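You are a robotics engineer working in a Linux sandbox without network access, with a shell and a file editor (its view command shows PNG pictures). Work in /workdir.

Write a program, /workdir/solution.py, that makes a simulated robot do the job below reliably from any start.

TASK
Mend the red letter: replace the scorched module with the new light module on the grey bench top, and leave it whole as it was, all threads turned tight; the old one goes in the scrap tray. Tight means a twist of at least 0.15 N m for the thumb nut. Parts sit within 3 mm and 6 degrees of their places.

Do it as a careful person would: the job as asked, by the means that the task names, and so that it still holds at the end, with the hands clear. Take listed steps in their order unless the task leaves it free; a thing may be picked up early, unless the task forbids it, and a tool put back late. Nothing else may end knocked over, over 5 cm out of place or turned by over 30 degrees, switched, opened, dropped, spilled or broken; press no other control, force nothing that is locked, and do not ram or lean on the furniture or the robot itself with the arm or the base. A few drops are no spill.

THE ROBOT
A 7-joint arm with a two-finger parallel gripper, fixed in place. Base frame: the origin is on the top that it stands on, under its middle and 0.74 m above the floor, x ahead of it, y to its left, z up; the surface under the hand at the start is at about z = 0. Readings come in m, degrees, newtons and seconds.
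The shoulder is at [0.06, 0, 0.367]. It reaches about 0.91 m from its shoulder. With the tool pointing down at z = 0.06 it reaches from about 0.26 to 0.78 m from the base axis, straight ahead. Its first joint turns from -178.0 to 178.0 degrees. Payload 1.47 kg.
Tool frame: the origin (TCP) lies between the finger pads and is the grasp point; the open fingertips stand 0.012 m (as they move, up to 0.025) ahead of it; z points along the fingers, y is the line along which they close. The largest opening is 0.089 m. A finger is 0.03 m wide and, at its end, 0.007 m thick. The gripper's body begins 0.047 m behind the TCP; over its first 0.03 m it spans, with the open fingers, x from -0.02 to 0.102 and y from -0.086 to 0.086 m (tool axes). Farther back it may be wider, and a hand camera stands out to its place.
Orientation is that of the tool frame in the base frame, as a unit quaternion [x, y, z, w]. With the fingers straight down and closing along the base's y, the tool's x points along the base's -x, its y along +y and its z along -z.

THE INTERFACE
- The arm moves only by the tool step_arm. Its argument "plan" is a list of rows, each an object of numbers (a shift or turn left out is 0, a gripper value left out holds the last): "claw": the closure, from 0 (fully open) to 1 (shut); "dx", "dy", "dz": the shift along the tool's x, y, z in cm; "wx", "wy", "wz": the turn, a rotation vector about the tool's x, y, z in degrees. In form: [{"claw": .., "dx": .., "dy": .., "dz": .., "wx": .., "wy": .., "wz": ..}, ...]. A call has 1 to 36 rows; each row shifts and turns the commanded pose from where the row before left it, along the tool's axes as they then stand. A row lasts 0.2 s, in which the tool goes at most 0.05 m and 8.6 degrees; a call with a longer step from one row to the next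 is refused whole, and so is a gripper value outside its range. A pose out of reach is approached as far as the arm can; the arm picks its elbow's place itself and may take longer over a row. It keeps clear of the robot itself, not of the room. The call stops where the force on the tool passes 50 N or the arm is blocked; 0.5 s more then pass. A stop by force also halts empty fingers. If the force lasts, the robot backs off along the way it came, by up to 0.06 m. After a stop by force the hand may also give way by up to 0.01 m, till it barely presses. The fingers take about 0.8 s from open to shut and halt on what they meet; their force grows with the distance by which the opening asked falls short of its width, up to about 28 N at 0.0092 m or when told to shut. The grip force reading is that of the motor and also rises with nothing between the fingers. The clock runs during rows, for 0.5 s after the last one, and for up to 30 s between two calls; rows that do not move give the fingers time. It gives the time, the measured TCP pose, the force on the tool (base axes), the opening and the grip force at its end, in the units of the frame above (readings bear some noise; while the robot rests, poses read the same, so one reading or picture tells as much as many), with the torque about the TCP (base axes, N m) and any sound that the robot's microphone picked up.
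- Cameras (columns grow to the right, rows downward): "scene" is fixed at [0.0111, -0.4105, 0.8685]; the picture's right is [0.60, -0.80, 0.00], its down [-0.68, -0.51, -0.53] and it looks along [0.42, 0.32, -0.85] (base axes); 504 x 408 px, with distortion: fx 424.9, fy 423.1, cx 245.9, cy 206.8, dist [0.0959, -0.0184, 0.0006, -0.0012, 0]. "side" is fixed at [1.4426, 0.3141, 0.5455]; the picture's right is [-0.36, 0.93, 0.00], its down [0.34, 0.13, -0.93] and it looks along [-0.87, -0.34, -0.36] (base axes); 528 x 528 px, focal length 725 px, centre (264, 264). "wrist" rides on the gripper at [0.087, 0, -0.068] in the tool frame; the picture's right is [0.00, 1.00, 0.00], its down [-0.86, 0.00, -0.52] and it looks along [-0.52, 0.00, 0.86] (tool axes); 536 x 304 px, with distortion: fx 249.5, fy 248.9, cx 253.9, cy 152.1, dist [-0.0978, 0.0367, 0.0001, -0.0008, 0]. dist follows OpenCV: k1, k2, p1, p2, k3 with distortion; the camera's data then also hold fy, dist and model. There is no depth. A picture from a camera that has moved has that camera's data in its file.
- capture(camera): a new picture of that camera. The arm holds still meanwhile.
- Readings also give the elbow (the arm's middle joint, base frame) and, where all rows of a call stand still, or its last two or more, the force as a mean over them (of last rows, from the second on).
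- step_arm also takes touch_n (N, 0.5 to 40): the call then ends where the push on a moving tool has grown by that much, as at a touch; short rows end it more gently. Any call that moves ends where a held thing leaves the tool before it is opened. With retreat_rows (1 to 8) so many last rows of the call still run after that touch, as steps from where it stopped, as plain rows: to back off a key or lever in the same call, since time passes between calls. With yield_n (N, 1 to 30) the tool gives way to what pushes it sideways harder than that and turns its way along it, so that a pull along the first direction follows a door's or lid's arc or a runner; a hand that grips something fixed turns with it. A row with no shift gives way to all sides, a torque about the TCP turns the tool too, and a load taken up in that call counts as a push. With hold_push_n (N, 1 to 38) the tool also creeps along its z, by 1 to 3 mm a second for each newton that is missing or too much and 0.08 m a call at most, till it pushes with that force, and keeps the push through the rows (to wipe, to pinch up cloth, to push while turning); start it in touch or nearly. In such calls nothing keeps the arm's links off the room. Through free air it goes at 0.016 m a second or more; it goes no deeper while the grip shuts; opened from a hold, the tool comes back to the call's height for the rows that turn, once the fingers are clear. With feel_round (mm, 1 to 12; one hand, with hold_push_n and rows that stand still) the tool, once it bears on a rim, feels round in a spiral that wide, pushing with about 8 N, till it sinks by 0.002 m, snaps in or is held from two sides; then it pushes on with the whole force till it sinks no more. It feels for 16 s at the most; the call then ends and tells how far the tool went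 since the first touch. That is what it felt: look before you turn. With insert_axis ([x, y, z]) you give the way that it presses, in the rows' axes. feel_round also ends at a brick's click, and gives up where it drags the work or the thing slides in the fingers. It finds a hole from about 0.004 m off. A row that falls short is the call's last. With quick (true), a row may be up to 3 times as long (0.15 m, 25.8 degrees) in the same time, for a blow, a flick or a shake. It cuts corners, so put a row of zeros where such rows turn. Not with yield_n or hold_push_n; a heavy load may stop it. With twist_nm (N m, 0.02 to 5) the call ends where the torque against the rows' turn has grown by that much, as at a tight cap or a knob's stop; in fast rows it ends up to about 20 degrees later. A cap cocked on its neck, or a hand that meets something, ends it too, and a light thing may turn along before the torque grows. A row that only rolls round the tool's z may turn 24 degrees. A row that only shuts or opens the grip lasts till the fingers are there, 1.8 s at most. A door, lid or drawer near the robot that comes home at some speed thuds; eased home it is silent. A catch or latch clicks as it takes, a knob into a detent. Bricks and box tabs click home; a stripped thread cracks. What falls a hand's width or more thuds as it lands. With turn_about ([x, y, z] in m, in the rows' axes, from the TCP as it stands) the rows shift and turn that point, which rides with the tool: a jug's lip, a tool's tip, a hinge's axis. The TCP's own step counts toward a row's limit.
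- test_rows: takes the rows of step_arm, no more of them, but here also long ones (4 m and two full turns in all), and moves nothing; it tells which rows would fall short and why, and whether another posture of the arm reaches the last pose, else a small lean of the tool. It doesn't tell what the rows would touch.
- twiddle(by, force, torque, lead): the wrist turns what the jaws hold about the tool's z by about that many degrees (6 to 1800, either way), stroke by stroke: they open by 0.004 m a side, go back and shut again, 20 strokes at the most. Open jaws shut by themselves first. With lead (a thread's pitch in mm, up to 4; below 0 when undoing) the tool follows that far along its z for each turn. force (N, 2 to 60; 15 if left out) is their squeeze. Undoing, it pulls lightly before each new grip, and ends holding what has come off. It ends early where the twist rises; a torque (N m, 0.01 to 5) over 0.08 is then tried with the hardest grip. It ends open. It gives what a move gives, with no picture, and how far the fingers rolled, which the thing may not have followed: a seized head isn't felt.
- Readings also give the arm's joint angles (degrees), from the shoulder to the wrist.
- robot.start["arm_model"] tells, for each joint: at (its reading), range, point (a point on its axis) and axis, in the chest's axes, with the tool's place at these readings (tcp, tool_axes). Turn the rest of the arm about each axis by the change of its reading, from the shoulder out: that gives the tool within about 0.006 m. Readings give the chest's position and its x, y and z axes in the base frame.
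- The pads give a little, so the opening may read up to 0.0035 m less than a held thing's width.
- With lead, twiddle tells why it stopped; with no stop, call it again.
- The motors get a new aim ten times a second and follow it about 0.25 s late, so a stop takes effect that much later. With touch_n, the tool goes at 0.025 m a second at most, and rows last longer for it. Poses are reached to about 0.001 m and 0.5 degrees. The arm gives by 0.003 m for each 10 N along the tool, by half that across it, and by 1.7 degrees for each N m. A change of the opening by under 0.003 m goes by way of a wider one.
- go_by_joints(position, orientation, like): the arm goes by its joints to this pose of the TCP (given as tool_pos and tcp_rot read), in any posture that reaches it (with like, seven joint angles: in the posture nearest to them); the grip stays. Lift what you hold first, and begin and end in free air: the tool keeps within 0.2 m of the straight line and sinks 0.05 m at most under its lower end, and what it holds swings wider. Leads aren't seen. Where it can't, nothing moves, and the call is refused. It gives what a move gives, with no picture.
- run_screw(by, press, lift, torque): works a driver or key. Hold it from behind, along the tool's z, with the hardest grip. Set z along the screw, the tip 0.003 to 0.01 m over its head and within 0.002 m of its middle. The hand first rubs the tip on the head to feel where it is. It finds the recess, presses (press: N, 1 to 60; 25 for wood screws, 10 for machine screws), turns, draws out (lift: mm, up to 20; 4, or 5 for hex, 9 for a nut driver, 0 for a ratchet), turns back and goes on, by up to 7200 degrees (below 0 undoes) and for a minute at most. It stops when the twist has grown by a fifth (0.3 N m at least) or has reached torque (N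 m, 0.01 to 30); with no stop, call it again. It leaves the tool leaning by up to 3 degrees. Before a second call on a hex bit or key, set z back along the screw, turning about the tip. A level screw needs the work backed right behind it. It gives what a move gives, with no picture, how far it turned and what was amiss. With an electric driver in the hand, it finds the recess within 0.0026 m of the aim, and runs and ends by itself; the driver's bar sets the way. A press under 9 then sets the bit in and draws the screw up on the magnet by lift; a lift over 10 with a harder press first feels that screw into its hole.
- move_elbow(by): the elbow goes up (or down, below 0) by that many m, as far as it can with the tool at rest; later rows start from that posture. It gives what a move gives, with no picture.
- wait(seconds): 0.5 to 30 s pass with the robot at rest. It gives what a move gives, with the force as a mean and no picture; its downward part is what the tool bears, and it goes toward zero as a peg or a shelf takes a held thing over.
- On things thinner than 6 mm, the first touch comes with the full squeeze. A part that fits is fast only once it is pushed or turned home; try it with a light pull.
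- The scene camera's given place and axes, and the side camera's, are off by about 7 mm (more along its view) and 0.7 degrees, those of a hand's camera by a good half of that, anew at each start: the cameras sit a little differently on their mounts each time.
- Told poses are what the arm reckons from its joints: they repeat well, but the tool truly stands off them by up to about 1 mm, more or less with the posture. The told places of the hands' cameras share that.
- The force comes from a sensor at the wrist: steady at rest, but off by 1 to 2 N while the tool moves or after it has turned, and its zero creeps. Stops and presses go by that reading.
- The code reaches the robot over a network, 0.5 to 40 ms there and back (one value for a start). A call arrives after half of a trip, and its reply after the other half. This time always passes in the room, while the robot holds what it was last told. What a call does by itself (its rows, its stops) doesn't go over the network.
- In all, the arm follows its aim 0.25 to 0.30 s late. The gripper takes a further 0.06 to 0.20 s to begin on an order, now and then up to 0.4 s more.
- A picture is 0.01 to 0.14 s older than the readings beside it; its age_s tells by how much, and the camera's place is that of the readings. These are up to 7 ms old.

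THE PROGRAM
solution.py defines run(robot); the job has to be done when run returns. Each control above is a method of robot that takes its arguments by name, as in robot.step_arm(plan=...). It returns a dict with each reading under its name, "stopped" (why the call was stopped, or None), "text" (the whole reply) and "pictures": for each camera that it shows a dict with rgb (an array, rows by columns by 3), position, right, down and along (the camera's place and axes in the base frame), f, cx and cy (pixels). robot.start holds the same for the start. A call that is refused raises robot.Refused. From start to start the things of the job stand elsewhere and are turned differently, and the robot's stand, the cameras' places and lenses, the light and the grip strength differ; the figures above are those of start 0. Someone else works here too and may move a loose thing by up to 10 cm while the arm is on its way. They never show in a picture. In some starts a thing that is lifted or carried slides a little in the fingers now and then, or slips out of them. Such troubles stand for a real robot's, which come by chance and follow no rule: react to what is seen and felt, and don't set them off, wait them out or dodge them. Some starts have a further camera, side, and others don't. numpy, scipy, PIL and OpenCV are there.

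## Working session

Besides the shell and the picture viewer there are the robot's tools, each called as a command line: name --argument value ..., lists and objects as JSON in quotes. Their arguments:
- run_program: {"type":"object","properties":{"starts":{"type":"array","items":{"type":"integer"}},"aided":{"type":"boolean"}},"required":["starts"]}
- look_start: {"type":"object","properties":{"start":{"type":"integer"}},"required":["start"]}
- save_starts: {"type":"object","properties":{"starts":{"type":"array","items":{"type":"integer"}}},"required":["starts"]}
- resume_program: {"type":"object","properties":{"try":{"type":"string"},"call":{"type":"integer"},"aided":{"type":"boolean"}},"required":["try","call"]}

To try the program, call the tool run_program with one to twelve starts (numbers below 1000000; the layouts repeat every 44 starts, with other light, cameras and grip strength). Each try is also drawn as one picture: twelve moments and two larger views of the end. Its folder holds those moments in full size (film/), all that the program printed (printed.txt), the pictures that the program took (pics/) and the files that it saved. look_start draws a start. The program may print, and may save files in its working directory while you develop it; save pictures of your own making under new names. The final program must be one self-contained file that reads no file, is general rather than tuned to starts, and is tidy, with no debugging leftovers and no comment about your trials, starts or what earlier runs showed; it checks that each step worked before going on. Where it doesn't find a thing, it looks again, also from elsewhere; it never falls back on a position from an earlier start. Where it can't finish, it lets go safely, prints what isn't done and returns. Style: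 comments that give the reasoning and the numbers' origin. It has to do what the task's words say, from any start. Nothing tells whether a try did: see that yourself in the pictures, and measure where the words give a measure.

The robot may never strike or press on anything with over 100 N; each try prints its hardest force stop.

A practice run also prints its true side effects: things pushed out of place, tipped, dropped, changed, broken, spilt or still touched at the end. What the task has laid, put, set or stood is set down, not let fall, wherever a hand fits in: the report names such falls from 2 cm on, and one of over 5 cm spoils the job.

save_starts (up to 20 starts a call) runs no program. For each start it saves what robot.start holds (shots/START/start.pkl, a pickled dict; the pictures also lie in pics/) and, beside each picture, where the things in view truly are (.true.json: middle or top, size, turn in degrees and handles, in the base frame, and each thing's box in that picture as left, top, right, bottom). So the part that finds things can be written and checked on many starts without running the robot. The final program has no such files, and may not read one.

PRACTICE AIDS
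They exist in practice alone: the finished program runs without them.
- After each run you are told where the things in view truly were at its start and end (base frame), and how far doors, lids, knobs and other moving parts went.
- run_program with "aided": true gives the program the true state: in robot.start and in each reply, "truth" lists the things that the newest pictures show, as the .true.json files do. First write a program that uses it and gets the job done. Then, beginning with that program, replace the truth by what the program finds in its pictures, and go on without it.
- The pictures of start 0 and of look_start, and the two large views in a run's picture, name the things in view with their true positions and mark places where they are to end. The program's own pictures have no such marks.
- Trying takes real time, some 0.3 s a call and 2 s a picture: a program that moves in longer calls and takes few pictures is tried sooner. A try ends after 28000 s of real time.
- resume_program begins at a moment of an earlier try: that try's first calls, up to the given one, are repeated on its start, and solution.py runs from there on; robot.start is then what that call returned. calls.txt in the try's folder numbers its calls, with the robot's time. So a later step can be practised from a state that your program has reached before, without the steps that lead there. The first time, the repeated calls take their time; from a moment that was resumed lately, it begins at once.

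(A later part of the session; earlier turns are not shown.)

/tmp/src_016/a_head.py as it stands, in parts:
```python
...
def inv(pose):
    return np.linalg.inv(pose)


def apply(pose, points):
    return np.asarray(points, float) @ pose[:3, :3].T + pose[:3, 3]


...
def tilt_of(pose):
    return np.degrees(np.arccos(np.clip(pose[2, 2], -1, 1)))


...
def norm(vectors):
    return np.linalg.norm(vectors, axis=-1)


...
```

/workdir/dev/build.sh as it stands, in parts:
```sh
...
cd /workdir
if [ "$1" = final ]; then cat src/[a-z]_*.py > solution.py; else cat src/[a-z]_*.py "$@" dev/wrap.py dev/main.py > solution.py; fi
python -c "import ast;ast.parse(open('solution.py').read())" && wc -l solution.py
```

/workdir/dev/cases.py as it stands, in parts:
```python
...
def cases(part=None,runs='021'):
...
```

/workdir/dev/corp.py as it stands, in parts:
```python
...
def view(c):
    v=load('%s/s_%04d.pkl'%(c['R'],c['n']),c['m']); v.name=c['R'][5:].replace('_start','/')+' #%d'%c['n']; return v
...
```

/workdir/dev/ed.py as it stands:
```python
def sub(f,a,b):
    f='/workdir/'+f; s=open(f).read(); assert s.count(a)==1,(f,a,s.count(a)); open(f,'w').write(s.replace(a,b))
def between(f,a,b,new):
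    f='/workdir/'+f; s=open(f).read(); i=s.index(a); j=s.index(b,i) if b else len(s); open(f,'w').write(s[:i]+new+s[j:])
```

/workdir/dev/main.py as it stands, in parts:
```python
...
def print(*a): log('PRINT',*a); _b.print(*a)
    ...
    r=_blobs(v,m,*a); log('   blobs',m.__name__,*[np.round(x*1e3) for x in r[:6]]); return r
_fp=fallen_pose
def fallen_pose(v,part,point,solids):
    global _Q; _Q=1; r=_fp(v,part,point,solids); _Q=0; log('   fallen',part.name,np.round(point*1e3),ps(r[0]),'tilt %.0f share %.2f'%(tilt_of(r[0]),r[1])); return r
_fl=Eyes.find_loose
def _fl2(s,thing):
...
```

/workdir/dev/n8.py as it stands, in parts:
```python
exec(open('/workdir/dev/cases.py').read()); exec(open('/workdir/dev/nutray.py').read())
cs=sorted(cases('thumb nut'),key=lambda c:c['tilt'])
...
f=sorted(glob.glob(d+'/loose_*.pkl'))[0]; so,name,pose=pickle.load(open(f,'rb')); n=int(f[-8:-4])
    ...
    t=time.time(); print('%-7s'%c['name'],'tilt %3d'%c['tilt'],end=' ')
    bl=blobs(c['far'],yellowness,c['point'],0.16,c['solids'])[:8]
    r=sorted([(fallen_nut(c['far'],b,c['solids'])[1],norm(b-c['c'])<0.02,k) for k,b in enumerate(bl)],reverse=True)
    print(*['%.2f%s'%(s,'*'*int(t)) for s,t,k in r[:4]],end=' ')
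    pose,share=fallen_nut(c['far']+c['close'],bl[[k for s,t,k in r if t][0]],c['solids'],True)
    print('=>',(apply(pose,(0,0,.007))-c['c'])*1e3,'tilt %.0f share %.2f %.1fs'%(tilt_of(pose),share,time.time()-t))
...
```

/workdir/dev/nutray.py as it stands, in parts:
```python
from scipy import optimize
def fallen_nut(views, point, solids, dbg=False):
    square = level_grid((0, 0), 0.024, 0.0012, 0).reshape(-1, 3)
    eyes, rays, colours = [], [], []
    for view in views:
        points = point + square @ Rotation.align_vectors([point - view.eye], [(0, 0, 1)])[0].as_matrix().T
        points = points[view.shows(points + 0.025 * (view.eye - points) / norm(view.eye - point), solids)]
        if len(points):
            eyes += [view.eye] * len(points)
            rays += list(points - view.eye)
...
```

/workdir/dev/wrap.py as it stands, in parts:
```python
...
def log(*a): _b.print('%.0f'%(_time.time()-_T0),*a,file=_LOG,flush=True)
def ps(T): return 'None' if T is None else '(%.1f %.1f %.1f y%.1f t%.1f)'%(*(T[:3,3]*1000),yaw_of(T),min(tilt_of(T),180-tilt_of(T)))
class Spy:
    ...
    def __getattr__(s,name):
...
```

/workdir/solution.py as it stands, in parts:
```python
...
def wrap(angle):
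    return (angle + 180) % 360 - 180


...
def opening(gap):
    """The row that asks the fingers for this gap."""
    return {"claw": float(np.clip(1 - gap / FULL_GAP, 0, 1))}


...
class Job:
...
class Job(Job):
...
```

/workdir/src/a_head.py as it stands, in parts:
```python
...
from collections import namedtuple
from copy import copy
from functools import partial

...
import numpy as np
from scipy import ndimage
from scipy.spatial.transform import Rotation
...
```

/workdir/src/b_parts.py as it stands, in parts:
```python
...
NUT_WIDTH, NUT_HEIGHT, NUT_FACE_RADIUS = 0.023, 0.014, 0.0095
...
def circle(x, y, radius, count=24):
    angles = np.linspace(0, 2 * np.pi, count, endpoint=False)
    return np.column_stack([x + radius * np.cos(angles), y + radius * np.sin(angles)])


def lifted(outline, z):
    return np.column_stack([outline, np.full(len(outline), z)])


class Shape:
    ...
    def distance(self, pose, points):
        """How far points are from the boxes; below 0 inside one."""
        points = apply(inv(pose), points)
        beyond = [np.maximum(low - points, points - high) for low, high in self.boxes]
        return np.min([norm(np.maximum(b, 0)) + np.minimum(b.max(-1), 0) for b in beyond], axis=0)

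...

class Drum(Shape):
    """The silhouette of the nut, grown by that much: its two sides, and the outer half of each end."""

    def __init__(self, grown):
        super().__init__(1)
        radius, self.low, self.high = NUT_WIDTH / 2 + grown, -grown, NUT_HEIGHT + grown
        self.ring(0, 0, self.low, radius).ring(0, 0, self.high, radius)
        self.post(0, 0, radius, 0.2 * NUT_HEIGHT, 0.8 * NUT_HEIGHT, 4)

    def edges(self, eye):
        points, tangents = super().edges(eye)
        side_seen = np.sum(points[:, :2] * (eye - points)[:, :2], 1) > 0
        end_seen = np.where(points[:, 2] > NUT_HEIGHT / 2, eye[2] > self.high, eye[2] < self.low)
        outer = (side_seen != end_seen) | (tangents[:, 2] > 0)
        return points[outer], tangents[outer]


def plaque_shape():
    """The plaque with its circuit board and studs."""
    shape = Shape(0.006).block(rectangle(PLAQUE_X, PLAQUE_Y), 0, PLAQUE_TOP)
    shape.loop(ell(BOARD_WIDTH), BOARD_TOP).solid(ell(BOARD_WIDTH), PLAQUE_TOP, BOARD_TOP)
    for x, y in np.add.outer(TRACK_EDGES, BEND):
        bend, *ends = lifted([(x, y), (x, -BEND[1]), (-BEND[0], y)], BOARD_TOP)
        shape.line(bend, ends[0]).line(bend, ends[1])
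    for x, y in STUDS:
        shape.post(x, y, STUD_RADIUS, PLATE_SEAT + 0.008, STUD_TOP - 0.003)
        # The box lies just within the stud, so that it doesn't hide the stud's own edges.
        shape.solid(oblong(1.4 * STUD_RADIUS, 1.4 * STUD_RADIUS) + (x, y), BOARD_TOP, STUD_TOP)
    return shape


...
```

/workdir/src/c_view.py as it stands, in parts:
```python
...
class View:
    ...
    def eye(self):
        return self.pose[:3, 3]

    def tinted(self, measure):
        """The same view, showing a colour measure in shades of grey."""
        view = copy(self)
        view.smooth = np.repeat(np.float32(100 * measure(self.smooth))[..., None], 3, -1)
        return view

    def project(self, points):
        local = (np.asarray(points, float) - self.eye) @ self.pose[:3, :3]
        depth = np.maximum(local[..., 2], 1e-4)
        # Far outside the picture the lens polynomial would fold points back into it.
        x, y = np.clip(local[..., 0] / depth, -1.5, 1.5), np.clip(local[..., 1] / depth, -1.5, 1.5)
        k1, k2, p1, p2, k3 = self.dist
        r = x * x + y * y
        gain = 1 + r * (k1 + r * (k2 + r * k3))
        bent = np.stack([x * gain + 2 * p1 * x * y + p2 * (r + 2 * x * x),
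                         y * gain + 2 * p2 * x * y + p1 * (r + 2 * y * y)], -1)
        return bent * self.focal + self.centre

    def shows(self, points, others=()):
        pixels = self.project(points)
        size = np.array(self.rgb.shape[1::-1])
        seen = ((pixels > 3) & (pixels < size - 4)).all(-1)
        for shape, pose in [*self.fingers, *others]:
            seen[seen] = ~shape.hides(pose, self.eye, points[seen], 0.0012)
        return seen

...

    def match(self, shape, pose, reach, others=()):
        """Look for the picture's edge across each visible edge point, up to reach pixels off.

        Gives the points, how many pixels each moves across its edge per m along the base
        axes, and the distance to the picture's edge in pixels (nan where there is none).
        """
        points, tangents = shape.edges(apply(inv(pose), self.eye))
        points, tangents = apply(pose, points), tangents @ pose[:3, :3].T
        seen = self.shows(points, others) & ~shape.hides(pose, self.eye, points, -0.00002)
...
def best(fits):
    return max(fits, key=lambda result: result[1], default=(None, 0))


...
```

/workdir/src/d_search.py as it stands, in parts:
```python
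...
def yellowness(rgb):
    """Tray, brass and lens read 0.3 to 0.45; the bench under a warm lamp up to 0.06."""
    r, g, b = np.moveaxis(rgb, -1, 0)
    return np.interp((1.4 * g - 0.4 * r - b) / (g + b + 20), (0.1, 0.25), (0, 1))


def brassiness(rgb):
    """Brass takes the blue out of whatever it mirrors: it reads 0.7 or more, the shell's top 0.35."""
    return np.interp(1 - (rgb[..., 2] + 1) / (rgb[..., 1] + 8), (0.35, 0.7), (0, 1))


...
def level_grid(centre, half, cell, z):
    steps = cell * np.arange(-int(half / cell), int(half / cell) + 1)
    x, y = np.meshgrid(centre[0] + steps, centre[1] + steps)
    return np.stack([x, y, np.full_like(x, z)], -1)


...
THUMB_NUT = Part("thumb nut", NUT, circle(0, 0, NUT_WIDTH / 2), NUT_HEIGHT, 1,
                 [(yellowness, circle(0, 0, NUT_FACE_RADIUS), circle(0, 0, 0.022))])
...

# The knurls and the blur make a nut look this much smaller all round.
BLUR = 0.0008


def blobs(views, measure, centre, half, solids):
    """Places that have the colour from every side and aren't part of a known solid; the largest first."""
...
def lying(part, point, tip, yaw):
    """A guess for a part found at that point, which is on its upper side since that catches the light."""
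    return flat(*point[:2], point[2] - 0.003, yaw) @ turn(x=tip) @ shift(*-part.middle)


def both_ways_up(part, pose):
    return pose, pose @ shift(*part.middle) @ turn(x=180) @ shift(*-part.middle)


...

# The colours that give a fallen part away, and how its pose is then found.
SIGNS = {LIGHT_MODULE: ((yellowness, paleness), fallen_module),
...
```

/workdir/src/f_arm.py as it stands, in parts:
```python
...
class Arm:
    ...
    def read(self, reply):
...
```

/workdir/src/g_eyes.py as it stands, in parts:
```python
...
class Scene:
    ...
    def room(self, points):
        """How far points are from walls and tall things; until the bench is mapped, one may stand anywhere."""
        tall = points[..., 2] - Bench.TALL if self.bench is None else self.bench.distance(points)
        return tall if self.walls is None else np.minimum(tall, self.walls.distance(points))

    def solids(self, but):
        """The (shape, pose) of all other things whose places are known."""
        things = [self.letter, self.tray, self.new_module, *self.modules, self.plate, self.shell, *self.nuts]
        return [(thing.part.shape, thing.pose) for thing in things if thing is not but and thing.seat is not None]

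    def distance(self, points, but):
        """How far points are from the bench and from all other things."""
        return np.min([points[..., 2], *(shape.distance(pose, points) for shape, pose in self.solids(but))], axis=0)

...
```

View /workdir/dev/m0.png

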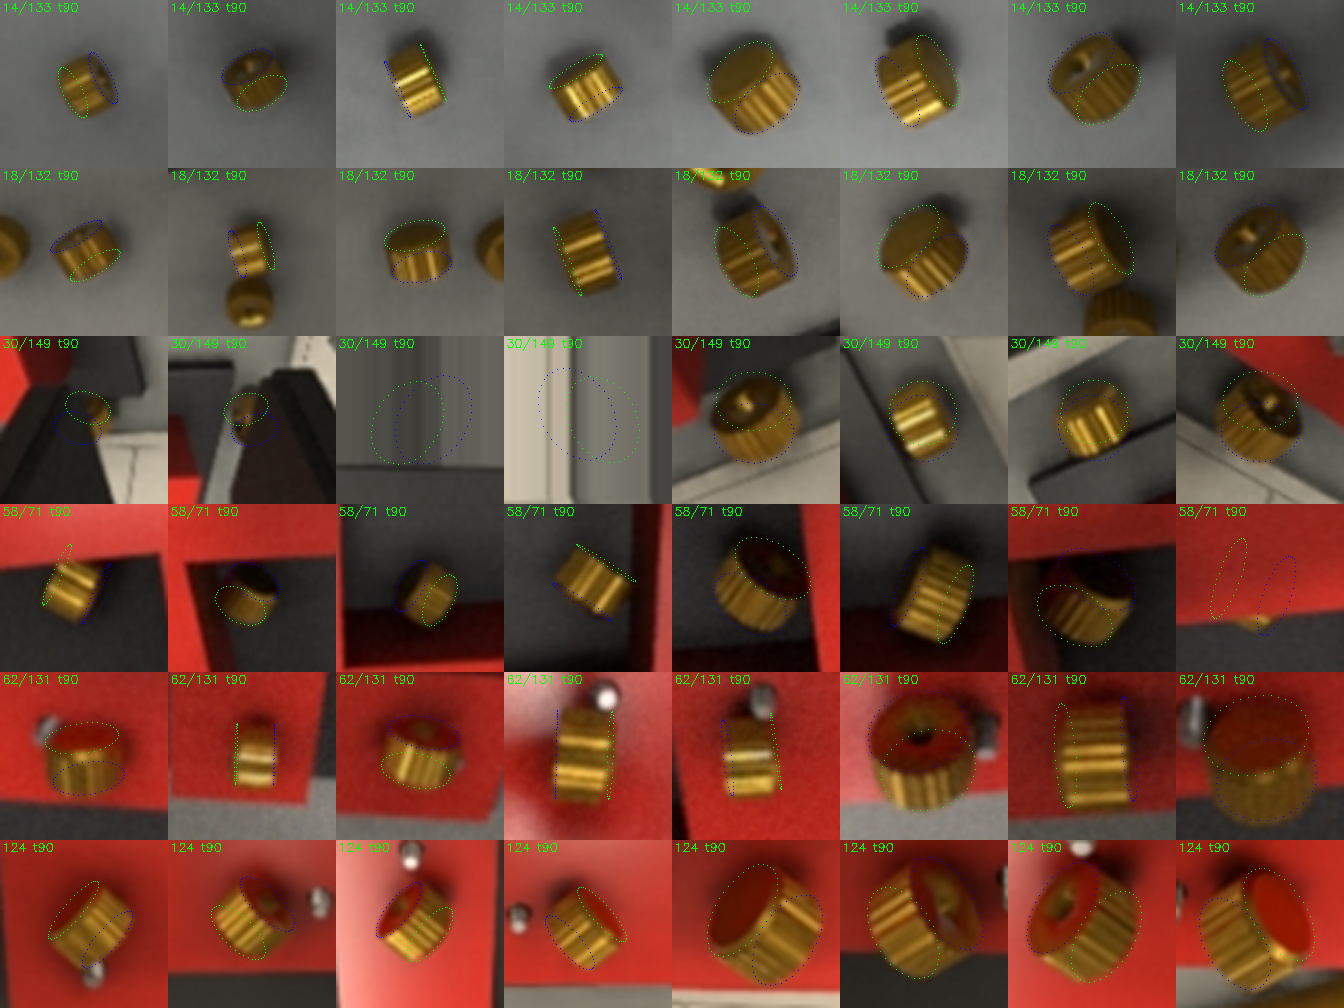

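```bash
cd /workdir && python - <<'E'
exec(open('/workdir/dev/ed.py').read())
between('src/b_parts.py','class Drum(Shape):','def plaque_shape','')
between('src/c_view.py','    def tinted(self','    def project','')
sub('src/a_head.py','from copy import copy\n','')
sub('src/a_head.py','from scipy import ndimage','from scipy import ndimage, optimize')
sub('src/d_search.py','''# The knurls and the blur make a nut look this much smaller all round.
BLUR = 0.0008


''','''def distance_from(solids, points):
    """How far points are from the bench and from the solids."""
    return np.min([points[..., 2], *(shape.distance(pose, points) for shape, pose in solids)], axis=0)


''')
between('src/d_search.py','def fallen_nut(','# The colours that give','''def draw_nut(pose, eyes, rays, grown=0.0):
    """Which rays meet a nut at that pose, and which of these it mirrors upwards."""
    # The knurls and the blur make it look 0.8 mm smaller all round.
    radius, half = NUT_WIDTH / 2 - 0.0008 + grown, NUT_HEIGHT / 2 - 0.0008 + grown
    start, way = apply(inv(pose), eyes) - THUMB_NUT.middle, rays @ pose[:3, :3] + 1e-12
    a, b, c = np.sum(way[:, :2] ** 2, 1), np.sum(start[:, :2] * way[:, :2], 1), np.sum(start[:, :2] ** 2, 1)
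    # Each ray is within the side for one stretch, and between the ends for another.
    across, along = np.sqrt(np.maximum(b * b - a * (c - radius ** 2), 0)) / a, half / np.abs(way[:, 2])
    side, end = -b / a - across, -start[:, 2] / way[:, 2] - along
    met = np.maximum(side, end) < np.minimum(side + 2 * across, end + 2 * along)
    normals = np.where((side > end)[:, None], (start + side[:, None] * way) * (1, 1, 0) / radius, (0, 0, 1))
    mirrored = way - 2 * normals * np.sum(normals * way, 1)[:, None]
    return met, met & (mirrored @ pose[2, :3] > 0)


def fallen_nut(views, point, solids):
    """How a nut lies at a point, on an end or on its side, and how well the colours there agree with that.

    Its edges are lost among its reflections, but all of it is brassy, and yellow where it mirrors the room.
    """
    def likeness(pose):
        met, lit = draw_nut(pose, eyes, rays)
        return np.sum(brass[met] - 0.5) + np.sum(yellow[lit] - 0.5) + 0.3 * np.sum(yellow[met & ~lit])

    def refined(tip, yaw):
        def posed(x):
            return lying(THUMB_NUT, point + 0.004 * x[:3], tip, yaw + 25 * x[3])

        options = {"initial_simplex": np.vstack([np.eye(4), np.full(4, -0.5)]), "maxfev": 100}
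        pose = posed(optimize.minimize(lambda x: -likeness(posed(x)), np.zeros(4), (), "Nelder-Mead", options=options).x)
        # Its middle is 4.5 mm higher on its side than on an end, which settles doubtful cases.
        afloat = abs(distance_from(solids, apply(pose, THUMB_NUT.corners)).min())
        return pose, likeness(pose) * (1 - 20 * min(afloat, 0.005))

    def bore_shown(pose):
        # Over the open end the brightness varies by more than 20 %, over the closed one by less than 5 %.
        end = apply(pose, lifted(np.vstack([circle(0, 0, radius, 8) for radius in (0.001, 0.003, 0.005)]), 0))
        facing = [view for view in views if view.shows(end, solids).all()
                  and (end[0] - view.eye) @ pose[:3, 2] > 0.25 * norm(end[0] - view.eye)]
        return sum(np.log(view.colours(view.project(end)).sum(-1) + 30).std() - 0.12 for view in facing)

    eyes, rays, colours = (np.vstack(parts) for parts in zip(*(view.rays_round(point, 0.024, solids) for view in views)))
    brass, yellow = brassiness(colours), yellowness(colours)
    pose, _ = best([refined(0, 0), *(refined(90, yaw) for yaw in (0, 45, 90, 135))])
    met, lit = draw_nut(pose, eyes, rays)
    beside = draw_nut(pose, eyes, rays, 0.006)[0] & ~draw_nut(pose, eyes, rays, 0.002)[0]
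    if min(lit.sum(), beside.sum()) < 100:
        return pose, 0
    share = min(brass[met].mean(), yellow[lit].mean()) - yellow[beside].mean()
    return max(both_ways_up(THUMB_NUT, pose), key=bore_shown), share


''')
sub('src/c_view.py','''    def match(self''','''    def rays_round(self, point, half, others):
        """The eye, direction and colour of rays that pass within half of a point, where nothing hides it."""
        towards = (point - self.eye) / norm(point - self.eye)
        square = level_grid((0, 0), half, half / 20, 0).reshape(-1, 3)
        points = point + Rotation.align_vectors([towards], [(0, 0, 1)])[0].apply(square)
        seen = self.shows(points - half * towards, others)
        return np.tile(self.eye, (seen.sum(), 1)), points[seen] - self.eye, self.colours(self.project(points))[seen]

    def match(self''')
sub('src/g_eyes.py','''        return np.min([points[..., 2], *(shape.distance(pose, points) for shape, pose in self.solids(but))], axis=0)''','''        return distance_from(self.solids(but), points)''')
sub('dev/main.py','''_fp=fallen_pose
def fallen_pose(v,part,point,solids):
    global _Q; _Q=1; r=_fp(v,part,point,solids); _Q=0; log('   fallen',part.name,np.round(point*1e3),ps(r[0]),'tilt %.0f share %.2f'%(tilt_of(r[0]),r[1])); return r
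''','''def _fp(f):
    def g(v,point,solids):
        global _Q; _Q=1; r=f(v,point,solids); _Q=0; log('   fallen',len(v),np.round(point*1e3),ps(r[0]),'tilt %.0f share %.2f'%(tilt_of(r[0]),r[1])); return r
    return g
SIGNS={k:(c,_fp(f)) for k,(c,f) in SIGNS.items()}
''')
sub('dev/n8.py',"; exec(open('/workdir/dev/nutray.py').read())","")
sub('dev/n8.py',"c['solids'],True)","c['solids'])")
E
python -c "import scipy;print(scipy.__version__)"; OMP_NUM_THREADS=1 python dev/n8.py 2>&1 | cut -c1-150
```

```text
1.16.1
0/135   tilt   0 0.92* => [-0.97 -0.65 -0.93] tilt 0 share 0.95 1.5s
10/134  tilt   0 0.87* => [0.3  0.72 0.2 ] tilt 0 share 0.91 1.5s
14/74   tilt   0 0.94* 0.12 => [-0.03 -0.98 -1.06] tilt 0 share 0.95 1.8s
26/71   tilt   0 0.96* 0.26 => [ 0.05  0.5  -0.93] tilt 0 share 0.96 1.8s
34/72   tilt   0 0.94* -0.00 => [-0.55 -1.11 -1.09] tilt 0 share 0.95 2.0s
41/74   tilt   0 0.93* 0.41 => [ 0.45  0.41 -0.31] tilt 0 share 0.93 1.7s
42/72   tilt   0 0.90* 0.02 => [ 0.75 -1.09 -0.83] tilt 0 share 0.92 1.8s
42/135  tilt   0 0.74* => [ 0.41 -1.08  0.03] tilt 0 share 0.82 1.3s
5/185   tilt   0 0.89* 0.49 => [ 1.18 -0.76 -1.33] tilt 0 share 0.92 1.5s
58/141  tilt   0 0.82* => [-0.56  1.54 -2.08] tilt 0 share 0.72 1.3s
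14/133  tilt  90 0.76* => [ 0.65 -1.74 -0.56] tilt 90 share 0.79 1.3s
18/132  tilt  90 0.80* => [ 0.47 -0.05 -0.84] tilt 90 share 0.82 1.3s
30/149  tilt  90 0.00* -0.11 => [-0.45  0.55 -0.67] tilt 180 share 0.79 1.4s
58/71   tilt  90 0.94* 0.28 0.13 0.10 => [-2.21  1.67  0.78] tilt 90 share 0.94 2.2s
62/131  tilt  90 0.91* 0.46 0.27 => [ 0.29 -1.32 -0.18] tilt 90 share 0.91 2.0s
0/71    tilt 180 0.72* -0.10 => [-0.94 -0.8   0.91] tilt 180 share 0.76 1.9s
10/71   tilt 180 0.77* -0.10 => [0.07 0.36 0.98] tilt 180 share 0.81 1.9s
18/74   tilt 180 0.81* => [ 0.52 -1.02  0.72] tilt 180 share 0.85 1.4s
26/135  tilt 180 0.86* => [0.18 0.77 1.54] tilt 180 share 0.89 1.3s
30/83   tilt 180 0.81* => [-0.43 -0.62  1.11] tilt 180 share 0.87 1.3s
34/131  tilt 180 0.80* 0.41 => [-0.95 -0.2   0.62] tilt 180 share 0.82 1.4s
41/137  tilt 180 0.79* -0.05 => [-0.14  0.33  0.83] tilt 180 share 0.82 1.9s
5/71    tilt 180 0.84* => [0.76 0.23 0.56] tilt 180 share 0.87 1.3s
62/71   tilt 180 0.81* => [ 0.43 -0.87  0.89] tilt 180 share 0.84 1.3s
124     tilt  90 0.96* -0.01 => [ 1.65  0.99 -0.38] tilt 90 share 0.95 1.8s
```

```bash
cd /workdir && grep -l "left the tool" runs/*/log.txt; for f in $(grep -l "left the tool" runs/*/log.txt); do echo $f; grep -B3 "left the tool" $f | grep "^[0-9]* #" | sed -e 's/ F \[[^]]*\] T \[[^]]*\]//' -e 's/ q \[[^]]*\]//' | cut -c1-200; done | head -50
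```

```text
runs/013_start8/log.txt
runs/014_start15/log.txt
runs/014_start8/log.txt
runs/016_start15/log.txt
runs/016_start51/log.txt
runs/019_start124/log.txt
runs/019_start15/log.txt
runs/019_start44/log.txt
runs/021_start41/log.txt
runs/013_start8/log.txt
453 #78 step n=7 t226 (339.7 288.1 68.1 y-135.2 t0.3) g0.0/22 {'stopped': 'stopped in row 7: the held thing left the tool; the commanded pose is now the measured one'}
runs/014_start15/log.txt
681 #170 step n=9 t354 (483.9 403.3 299.9 y178.6 t0.2) g44.0/28 
682 #171 cap wrist
684 #172 step n=16 t355 (484.2 403.7 300.5 y159.1 t0.2) g0.0/17 {'stopped': 'stopped in row 6: the held thing left the tool; the commanded pose is now the measured one', 'hea
720 #190 step n=10 t395 (396.6 247.5 299.9 y171.4 t0.3) g44.0/27 
720 #191 cap wrist
723 #192 step n=16 t398 (395.1 249.2 299.8 y108.3 t0.1) g0.0/19 {'stopped': 'stopped in row 11: the held thing left the tool; the commanded pose is now the measured one', 'he
runs/014_start8/log.txt
665 #154 step n=10 t322 (87.0 504.7 95.5 y-150.0 t0.1) g0.0/18 {'stopped': 'stopped in row 10: the held thing left the tool; the commanded pose is now the measured one'}
runs/016_start15/log.txt
801 #339 step n=5 t559 (667.5 175.8 105.6 y-15.2 t0.3) g44.0/27 
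807 #340 step n=22 t564 (495.2 79.2 91.5 y135.0 t0.1) g0.0/18 {'stopped': 'stopped in row 22: the held thing left the tool; the commanded pose is now the measured one'}
runs/016_start51/log.txt
681 #230 step n=4 t457 (222.0 107.0 105.2 y57.9 t16.3) g36.0/28 
684 #231 step n=9 t460 (354.4 135.3 67.7 y57.8 t16.0) g0.0/23 {'stopped': 'stopped in row 8: the held thing left the tool; the commanded pose is now the measured one'}
runs/019_start124/log.txt
570 #237 step n=3 t484 (566.3 5.9 106.1 y134.9 t0.2) g0.0/22 
572 #238 step n=6 t486 (566.2 5.4 105.9 y134.9 t0.1) g0.0/23 {'stopped': 'stopped in row 1: the held thing left the tool; the commanded pose is now the measured one'}
runs/019_start15/log.txt
671 #226 step n=4 t427 (337.4 223.9 134.9 y-0.2 t0.3) g43.5/28 
674 #227 step n=21 t430 (432.1 136.8 135.4 y80.9 t0.1) g0.0/20 {'stopped': 'stopped in row 12: the held thing left the tool; the commanded pose is now the measured one'}
runs/019_start44/log.txt
758 #263 step n=5 t514 (40.9 -335.4 105.5 y42.5 t39.8) g18.1/28 
762 #264 step n=20 t518 (361.1 -178.7 104.7 y94.0 t34.9) g0.0/23 {'stopped': 'stopped in row 13: the held thing left the tool; the commanded pose is now the measured one'}
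858 #332 step n=1 t626 (418.1 86.4 56.0 y-74.9 t0.2) g43.5/28 
859 #333 cap wrist
861 #334 step n=10 t628 (418.2 85.8 95.5 y-75.0 t0.3) g0.0/23 {'stopped': 'stopped in row 10: the held thing left the tool; the commanded pose is now the measured one'}
runs/021_start41/log.txt
564 #163 step n=4 t347 (91.6 -324.4 105.6 y-94.0 t0.6) g18.0/28 
567 #164 step n=13 t350 (376.7 -205.4 120.7 y-124.6 t24.5) g0.0/23 {'stopped': 'stopped in row 10: the held thing left the tool; the commanded pose is now the measured one', 'he
```

```bash
cd /workdir && cat > dev/inject.py <<'E'

# ======= dev: injected slips
_ST=dict(stage=-1,job=None)
_tr=Job.transfer
def _tr2(s,*a):
    _ST['stage']+=1; _ST['job']=s; return _tr(s,*a)
Job.transfer=_tr2
class Spy2(Spy):
    def __init__(s,r):
        Spy.__init__(s,r); s.rng=np.random.default_rng(int(np.sum(r.start['pictures']['wrist']['rgb'].astype(int)))+SEED)
        s.todo=set(s.rng.choice(STAGES,NDROP,replace=False).tolist()); log('INJECT',s.todo)
    def step_arm(s,**kw):
        call=Spy.__getattr__(s,'step_arm'); job=_ST['job']; rows=kw['plan']
        if job and job.hand.thing is not None and _ST['stage'] in s.todo and len(kw)==1 and len(rows)>4 and not any('claw' in r for r in rows) and s.last['finger_force']>15 and s.rng.random()<len(rows)/22:
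            s.todo.discard(_ST['stage']); k=int(s.rng.integers(2,len(rows)-1))
            rows=[dict(r) for r in rows[:k+2]]; rows[k].update(opening(s.last['finger_gap']+0.005))
            call(plan=rows+[{'dz':0.0}]*2); o=dict(call(plan=[opening(0)]))
            print('DROP',_ST['stage'],job.hand.thing.part.name,np.round(o['tool_pos'],3)); o['stopped']='the held thing left the tool'; return o
        return call(**kw)
E
cat > dev/build.sh <<'E'
#!/bin/bash
# build.sh [extra dev files]: dev build with logging;  build.sh final: tidy build; build.sh inject SEED NDROP STAGES
cd /workdir
if [ "$1" = final ]; then cat src/[a-z]_*.py > solution.py
elif [ "$1" = inject ]; then (cat src/[a-z]_*.py dev/wrap.py dev/main.py; echo "SEED,NDROP,STAGES=$2,$3,${4:-list(range(10))}"; cat dev/inject.py) > solution.py
else cat src/[a-z]_*.py "$@" dev/wrap.py dev/main.py > solution.py; fi
python -c "import ast;ast.parse(open('solution.py').read())" && wc -l solution.py
E
dev/build.sh inject 0 2
```

```text
2152 solution.py
```

run_program --starts '[72,91,105,113,124,41,0,10,34,46,66,87]' --aided true

```text
start 72: the program ran to its end; ended at 2018 s after 982 calls; force stops 0; side effects: none; picture: runs/022_start72/film.png
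truly, at the start (base frame, m): light module middle [0.014, -0.212, 0.008], turned -85.0 degrees; letter shell middle [0.256, -0.115, 0.03], turned 180.0 degrees; thumb nut middle [0.304, -0.197, 0.057], turned 180.0 degrees; thumb nut middle [0.202, -0.041, 0.057], turned 180.0 degrees; scrap tray top [0.629, -0.023, 0.004], turned 171.0 degrees; leaflet middle [0.226, -0.361, 0.133], turned 178.0 degrees; letter plaque middle [0.257, -0.115, 0.03], turned 180.0 degrees
truly, at the end (base frame, m): light module middle [0.301, -0.09, 0.021], turned -87.0 degrees; letter shell middle [0.254, -0.11, 0.03], turned -178.0 degrees; thumb nut middle [0.305, -0.189, 0.057], turned -122.0 degrees; thumb nut middle [0.239, -0.056, 0.057], turned 170.0 degrees; scorched module middle [0.626, -0.022, 0.012], turned 119.0 degrees; scrap tray top [0.629, -0.023, 0.004], turned 171.0 degrees; letter plaque middle [0.255, -0.109, 0.03], turned -178.0 degrees; leaflet middle [0.226, -0.361, 0.133], turned 178.0 degrees; scrap tray middle [0.629, -0.023, 0.013], turned 171.0 degrees
DROP 2 red shell [0.46 0.16 0.1 ]
Stopped, because there is no free place for the thumb nut. Not done: screw the second thumb nut tight; check the finished letter.

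start 91: the program ran to its end; ended at 837 s after 430 calls; force stops 0; side effects: none; picture: runs/022_start91/film.png
truly, at the start (base frame, m): light module middle [0.011, -0.341, 0.008], turned -80.0 degrees; letter shell middle [0.256, -0.265, 0.03], turned 180.0 degrees; thumb nut middle [0.304, -0.347, 0.057], turned 180.0 degrees; thumb nut middle [0.202, -0.191, 0.057], turned 180.0 degrees; scrap tray top [0.548, -0.281, 0.004], turned 145.0 degrees; leaflet middle [0.369, -0.523, 0.133], turned 177.0 degrees; letter plaque middle [0.257, -0.265, 0.03], turned 180.0 degrees; scrap tray middle [0.548, -0.281, 0.013], turned 145.0 degrees
truly, at the end (base frame, m): light module middle [0.303, -0.245, 0.021], turned -89.0 degrees; letter shell middle [0.255, -0.264, 0.03], turned -180.0 degrees; thumb nut middle [0.304, -0.345, 0.057], turned 74.0 degrees; thumb nut middle [0.201, -0.19, 0.057], turned -64.0 degrees; scorched module middle [0.547, -0.28, 0.012], turned -124.0 degrees; scrap tray top [0.548, -0.281, 0.004], turned 145.0 degrees; letter plaque middle [0.257, -0.264, 0.03], turned -180.0 degrees; leaflet middle [0.369, -0.523, 0.133], turned 177.0 degrees; scrap tray middle [0.548, -0.281, 0.013], turned 145.0 degrees
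DROP 2 red shell [ 0.3  -0.24  0.14]
DROP 9 thumb nut [ 0.19 -0.29  0.16]
The letter is mended.

start 105: the program ran to its end; ended at 992 s after 549 calls; force stops 0; side effects: none; picture: runs/022_start105/film.png
truly, at the start (base frame, m): light module middle [0.054, -0.282, 0.008], turned -138.0 degrees; letter shell middle [0.206, -0.265, 0.03], turned 180.0 degrees; thumb nut middle [0.254, -0.347, 0.057], turned 180.0 degrees; thumb nut middle [0.152, -0.191, 0.057], turned 180.0 degrees; scrap tray top [0.488, -0.339, 0.004], turned 167.0 degrees; letter plaque middle [0.207, -0.265, 0.03], turned 180.0 degrees; leaflet middle [0.111, -0.524, 0.133], turned 175.0 degrees; scrap tray middle [0.488, -0.339, 0.013], turned 167.0 degrees
truly, at the end (base frame, m): light module middle [0.253, -0.246, 0.021], turned -90.0 degrees; letter shell middle [0.205, -0.263, 0.03], turned 179.0 degrees; thumb nut middle [0.252, -0.346, 0.057], turned 74.0 degrees; thumb nut middle [0.151, -0.189, 0.057], turned 110.0 degrees; scorched module middle [0.487, -0.342, 0.012], turned -132.0 degrees; scrap tray top [0.488, -0.339, 0.004], turned 167.0 degrees; letter plaque middle [0.206, -0.263, 0.03], turned 180.0 degrees; leaflet middle [0.111, -0.524, 0.133], turned 175.0 degrees; scrap tray middle [0.488, -0.339, 0.013], turned 167.0 degrees
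The letter is mended.

start 113: the program ran to its end; ended at 1313 s after 703 calls; force stops 0; side effects: none; picture: runs/022_start113/film.png
truly, at the start (base frame, m): light module middle [0.045, -0.212, 0.008], turned -71.0 degrees; letter shell middle [0.206, -0.265, 0.03], turned 180.0 degrees; thumb nut middle [0.254, -0.347, 0.057], turned 180.0 degrees; thumb nut middle [0.152, -0.191, 0.057], turned 180.0 degrees; scrap tray top [0.43, -0.32, 0.004], turned 163.0 degrees; leaflet middle [0.19, -0.527, 0.133], turned -177.0 degrees; letter plaque middle [0.207, -0.265, 0.03], turned 180.0 degrees; scrap tray middle [0.43, -0.32, 0.013], turned 163.0 degrees
truly, at the end (base frame, m): light module middle [0.257, -0.293, 0.021], turned -95.0 degrees; light module middle [0.263, -0.238, 0.021], turned -95.0 degrees; light module middle [0.264, -0.181, 0.021], turned 174.0 degrees; light module middle [0.209, -0.176, 0.021], turned 175.0 degrees; reflector plate middle [0.214, -0.251, 0.026], turned 175.0 degrees; letter shell middle [0.325, 0.041, 0.02], turned 173.0 degrees; thumb nut middle [0.182, -0.309, 0.017], turned 87.0 degrees; thumb nut middle [0.147, -0.27, 0.017], turned -41.0 degrees; scorched module middle [0.525, -0.225, 0.012], turned 166.0 degrees; scrap tray top [0.525, -0.226, 0.004], turned 174.0 degrees
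DROP 4 scorched module [ 0.43 -0.32  0.07]
DROP 7 red shell [ 0.51 -0.05  0.05]
Stopped, because what was held slipped out of the fingers. Not done: put back the shell; screw the first thumb nut tight; screw the second thumb nut tight; check the finished letter.

start 124: the program ran to its end; ended at 1008 s after 552 calls; force stops 0; side effects: none; picture: runs/022_start124/film.png
truly, at the start (base frame, m): light module middle [0.282, -0.011, 0.008], turned -147.0 degrees; letter shell middle [0.474, 0.029, 0.03], turned -135.0 degrees; thumb nut middle [0.566, 0.005, 0.057], turned -135.0 degrees; thumb nut middle [0.384, 0.043, 0.057], turned -135.0 degrees; scrap tray top [0.645, 0.157, 0.004], turned -110.0 degrees; scrap tray middle [0.645, 0.157, 0.013], turned -110.0 degrees; letter plaque middle [0.476, 0.03, 0.03], turned -135.0 degrees
truly, at the end (base frame, m): light module middle [0.498, 0.075, 0.021], turned -45.0 degrees; letter shell middle [0.478, 0.028, 0.03], turned -135.0 degrees; thumb nut middle [0.562, -0.001, 0.062], turned 57.0 degrees; thumb nut middle [0.449, -0.037, 0.017], turned 144.0 degrees; scorched module middle [0.645, 0.157, 0.012], turned -34.0 degrees; scrap tray top [0.645, 0.157, 0.004], turned -110.0 degrees; letter plaque middle [0.478, 0.03, 0.03], turned -135.0 degrees; leaflet middle [0.705, -0.105, 0.133], turned -137.0 degrees; scrap tray middle [0.645, 0.157, 0.013], turned -110.0 degrees
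DROP 3 reflector plate [0.45 0.28 0.14]
Stopped, because row 2 steps farther than a row can; nothing moved. Not done: screw the first thumb nut tight; screw the second thumb nut tight; check the finished letter.

start 41: the program ran to its end; ended at 645 s after 354 calls; force stops 0; side effects: none; picture: runs/022_start41/film.png
truly, at the start (base frame, m): light module middle [0.091, -0.326, 0.008], turned 86.0 degrees; letter shell middle [0.256, -0.315, 0.03], turned 180.0 degrees; thumb nut middle [0.304, -0.397, 0.057], turned 180.0 degrees; thumb nut middle [0.202, -0.241, 0.057], turned 180.0 degrees; scrap tray top [0.482, -0.367, 0.004], turned 167.0 degrees; scrap tray middle [0.482, -0.367, 0.013], turned 167.0 degrees; letter plaque middle [0.257, -0.315, 0.03], turned 180.0 degrees
truly, at the end (base frame, m): light module middle [0.302, -0.298, 0.021], turned 89.0 degrees; letter shell middle [0.253, -0.315, 0.03], turned 179.0 degrees; thumb nut middle [0.32, -0.387, 0.057], turned -156.0 degrees; thumb nut middle [0.188, -0.338, 0.017], turned 89.0 degrees; scorched module middle [0.48, -0.371, 0.012], turned -133.0 degrees; scrap tray top [0.482, -0.367, 0.004], turned 167.0 degrees; letter plaque middle [0.255, -0.315, 0.03], turned 179.0 degrees; leaflet middle [0.291, -0.576, 0.133], turned 179.0 degrees; scrap tray middle [0.482, -0.367, 0.013], turned 167.0 degrees
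DROP 3 reflector plate [ 0.3  -0.29  0.08]
DROP 8 thumb nut [ 0.3  -0.4   0.11]
Stopped, because there is no free place for the thumb nut. Not done: screw the first thumb nut tight; screw the second thumb nut tight; check the finished letter.

start 0: the program ran to its end; ended at 932 s after 478 calls; force stops 0; side effects: none; picture: runs/022_start0/film.png
truly, at the start (base frame, m): light module middle [0.039, -0.155, 0.008], turned 50.0 degrees; letter shell middle [0.306, -0.165, 0.03], turned 180.0 degrees; thumb nut middle [0.354, -0.247, 0.057], turned 180.0 degrees; thumb nut middle [0.252, -0.091, 0.057], turned 180.0 degrees; scrap tray top [0.66, -0.089, 0.004], turned -144.0 degrees; letter plaque middle [0.307, -0.165, 0.03], turned 180.0 degrees; scrap tray middle [0.66, -0.089, 0.013], turned -144.0 degrees; leaflet middle [0.363, -0.426, 0.133], turned 180.0 degrees
truly, at the end (base frame, m): light module middle [0.35, -0.203, 0.021], turned -90.0 degrees; light module middle [0.35, -0.147, 0.021], turned 90.0 degrees; light module middle [0.346, -0.092, 0.021], turned 180.0 degrees; light module middle [0.292, -0.091, 0.021], turned -180.0 degrees; reflector plate middle [0.302, -0.165, 0.026], turned 180.0 degrees; letter shell middle [0.303, -0.165, 0.03], turned -180.0 degrees; thumb nut middle [0.35, -0.247, 0.057], turned 11.0 degrees; thumb nut middle [0.248, -0.091, 0.057], turned -106.0 degrees; scorched module middle [0.659, -0.089, 0.012], turned -114.0 degrees; scrap tray top [0.66, -0.089, 0.004], turned -144.0 degrees; letter plaque middle [0.304, -0.165, 0.03], turned 180.0 degrees; leaflet middle [0.363, -0.426, 0.133], turned 180.0 degrees; scrap tray middle [0.66, -0.089, 0.013], turned -144.0 degrees
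DROP 2 red shell [0.4  0.04 0.14]
DROP 6 reflector plate [0.37 0.08 0.1 ]
The letter is mended.

start 10: the program ran to its end; ended at 820 s after 424 calls; force stops 0; side effects: none; picture: runs/022_start10/film.png
truly, at the start (base frame, m): light module middle [0.001, -0.393, 0.008], turned 91.0 degrees; letter shell middle [0.206, -0.315, 0.03], turned 180.0 degrees; thumb nut middle [0.254, -0.397, 0.057], turned 180.0 degrees; thumb nut middle [0.152, -0.241, 0.057], turned 180.0 degrees; scrap tray top [0.472, -0.15, 0.004], turned 177.0 degrees; scrap tray middle [0.472, -0.15, 0.013], turned 177.0 degrees; letter plaque middle [0.207, -0.315, 0.03], turned 180.0 degrees
truly, at the end (base frame, m): light module middle [0.255, -0.294, 0.021], turned -90.0 degrees; letter shell middle [0.207, -0.313, 0.03], turned -180.0 degrees; thumb nut middle [0.256, -0.394, 0.057], turned 74.0 degrees; thumb nut middle [0.153, -0.238, 0.057], turned -35.0 degrees; scorched module middle [0.473, -0.15, 0.012], turned -123.0 degrees; scrap tray top [0.472, -0.15, 0.004], turned 177.0 degrees; letter plaque middle [0.209, -0.312, 0.03], turned -180.0 degrees; leaflet middle [0.178, -0.567, 0.133], turned 177.0 degrees; scrap tray middle [0.472, -0.15, 0.013], turned 177.0 degrees
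DROP 2 red shell [ 0.26 -0.29  0.08]
DROP 6 reflector plate [ 0.44 -0.38  0.1 ]
The letter is mended.

start 34: the program ran to its end; ended at 774 s after 393 calls; force stops 0; side effects: none; picture: runs/022_start34/film.png
truly, at the start (base frame, m): light module middle [0.624, 0.295, 0.008], turned 8.0 degrees; letter shell middle [0.444, 0.315, 0.03], turned 0.0 degrees; thumb nut middle [0.396, 0.397, 0.057], turned 0.0 degrees; thumb nut middle [0.498, 0.241, 0.057], turned 0.0 degrees; scrap tray top [0.223, 0.358, 0.004], turned 23.0 degrees; letter plaque middle [0.442, 0.315, 0.03], turned 0.0 degrees
truly, at the end (base frame, m): light module middle [0.395, 0.295, 0.021], turned -90.0 degrees; letter shell middle [0.444, 0.314, 0.03], turned 0.0 degrees; thumb nut middle [0.395, 0.395, 0.057], turned 48.0 degrees; thumb nut middle [0.497, 0.239, 0.057], turned -73.0 degrees; scorched module middle [0.223, 0.356, 0.012], turned 113.0 degrees; scrap tray top [0.223, 0.358, 0.004], turned 23.0 degrees; letter plaque middle [0.442, 0.313, 0.03], turned 0.0 degrees; leaflet middle [0.468, 0.58, 0.133], turned -3.0 degrees; scrap tray middle [0.223, 0.358, 0.013], turned 23.0 degrees
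DROP 1 thumb nut [0.51 0.34 0.08]
The letter is mended.

start 46: the program ran to its end; ended at 964 s after 501 calls; force stops 0; side effects: none; picture: runs/022_start46/film.png
truly, at the start (base frame, m): light module middle [0.302, 0.087, 0.008], turned -16.0 degrees; letter shell middle [0.256, -0.165, 0.03], turned 180.0 degrees; thumb nut middle [0.304, -0.247, 0.057], turned 180.0 degrees; thumb nut middle [0.202, -0.091, 0.057], turned 180.0 degrees; scrap tray top [0.474, -0.17, 0.004], turned 162.0 degrees; scrap tray middle [0.474, -0.17, 0.013], turned 162.0 degrees; letter plaque middle [0.257, -0.165, 0.03], turned 180.0 degrees
truly, at the end (base frame, m): light module middle [0.303, -0.147, 0.021], turned -91.0 degrees; letter shell middle [0.255, -0.164, 0.03], turned 180.0 degrees; thumb nut middle [0.302, -0.247, 0.057], turned 137.0 degrees; thumb nut middle [0.201, -0.09, 0.057], turned -8.0 degrees; scorched module middle [0.476, -0.17, 0.012], turned -167.0 degrees; scrap tray top [0.474, -0.17, 0.004], turned 162.0 degrees; letter plaque middle [0.256, -0.164, 0.03], turned 180.0 degrees; leaflet middle [0.231, -0.423, 0.133], turned -180.0 degrees; scrap tray middle [0.474, -0.17, 0.013], turned 162.0 degrees
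DROP 6 reflector plate [ 0.36 -0.14  0.14]
The letter is mended.

start 66: the program ran to its end; ended at 809 s after 423 calls; force stops 0; side effects: none; picture: runs/022_start66/film.png
truly, at the start (base frame, m): light module middle [0.089, -0.243, 0.008], turned -24.0 degrees; letter shell middle [0.256, -0.165, 0.03], turned -180.0 degrees; thumb nut middle [0.304, -0.247, 0.057], turned 180.0 degrees; thumb nut middle [0.202, -0.091, 0.057], turned 180.0 degrees; scrap tray top [0.508, -0.138, 0.004], turned -173.0 degrees; scrap tray middle [0.508, -0.138, 0.013], turned -173.0 degrees; letter plaque middle [0.258, -0.165, 0.03], turned -180.0 degrees
truly, at the end (base frame, m): light module middle [0.303, -0.143, 0.021], turned -90.0 degrees; letter shell middle [0.256, -0.162, 0.03], turned -180.0 degrees; thumb nut middle [0.304, -0.242, 0.057], turned -138.0 degrees; thumb nut middle [0.192, -0.186, 0.017], turned -36.0 degrees; scorched module middle [0.508, -0.139, 0.012], turned -83.0 degrees; scrap tray top [0.508, -0.138, 0.004], turned -173.0 degrees; letter plaque middle [0.257, -0.161, 0.03], turned -180.0 degrees; leaflet middle [0.235, -0.425, 0.133], turned -179.0 degrees; scrap tray middle [0.508, -0.138, 0.013], turned -173.0 degrees
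DROP 3 reflector plate [ 0.33 -0.04  0.13]
Stopped, because the fingers slip on the thumb nut before it is tight. Not done: screw the first thumb nut tight; screw the second thumb nut tight; check the finished letter.

start 87: the program ran to its end; ended at 958 s after 465 calls; force stops 0; side effects: none; picture: runs/022_start87/film.png
truly, at the start (base frame, m): light module middle [0.042, -0.153, 0.008], turned -179.0 degrees; letter shell middle [0.206, -0.265, 0.03], turned 180.0 degrees; thumb nut middle [0.254, -0.347, 0.057], turned 180.0 degrees; thumb nut middle [0.152, -0.191, 0.057], turned 180.0 degrees; scrap tray top [0.495, -0.298, 0.004], turned 144.0 degrees; leaflet middle [0.251, -0.512, 0.133], turned 177.0 degrees; letter plaque middle [0.207, -0.265, 0.03], turned 180.0 degrees; scrap tray middle [0.495, -0.298, 0.013], turned 144.0 degrees
truly, at the end (base frame, m): light module middle [0.253, -0.302, 0.021], turned -90.0 degrees; light module middle [-0.048, -0.115, 0.008], turned 180.0 degrees; light module middle [0.25, -0.19, 0.021], turned 180.0 degrees; light module middle [0.195, -0.19, 0.021], turned 180.0 degrees; reflector plate middle [0.405, -0.018, 0.042], turned 6.0 degrees; letter shell middle [0.386, -0.063, 0.02], turned 171.0 degrees; thumb nut middle [0.182, -0.322, 0.017], turned 92.0 degrees; thumb nut middle [0.141, -0.287, 0.017], turned -36.0 degrees; scorched module middle [0.496, -0.296, 0.012], turned -127.0 degrees; scrap tray top [0.495, -0.298, 0.004], turned 144.0 degrees; letter plaque middle [0.207, -0.264, 0.03], turned 180.0 degrees; leaflet middle [0.251, -0.512, 0.133], turned 177.0 degrees; scrap tray middle [0.495, -0.298, 0.013], turned 144.0 degrees
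DROP 2 red shell [ 0.43 -0.04  0.12]
Stopped, because the light module is no longer found. Not done: fit the new module; put back the reflector plate; put back the shell; screw the first thumb nut tight; screw the second thumb nut tight; check the finished letter.
```

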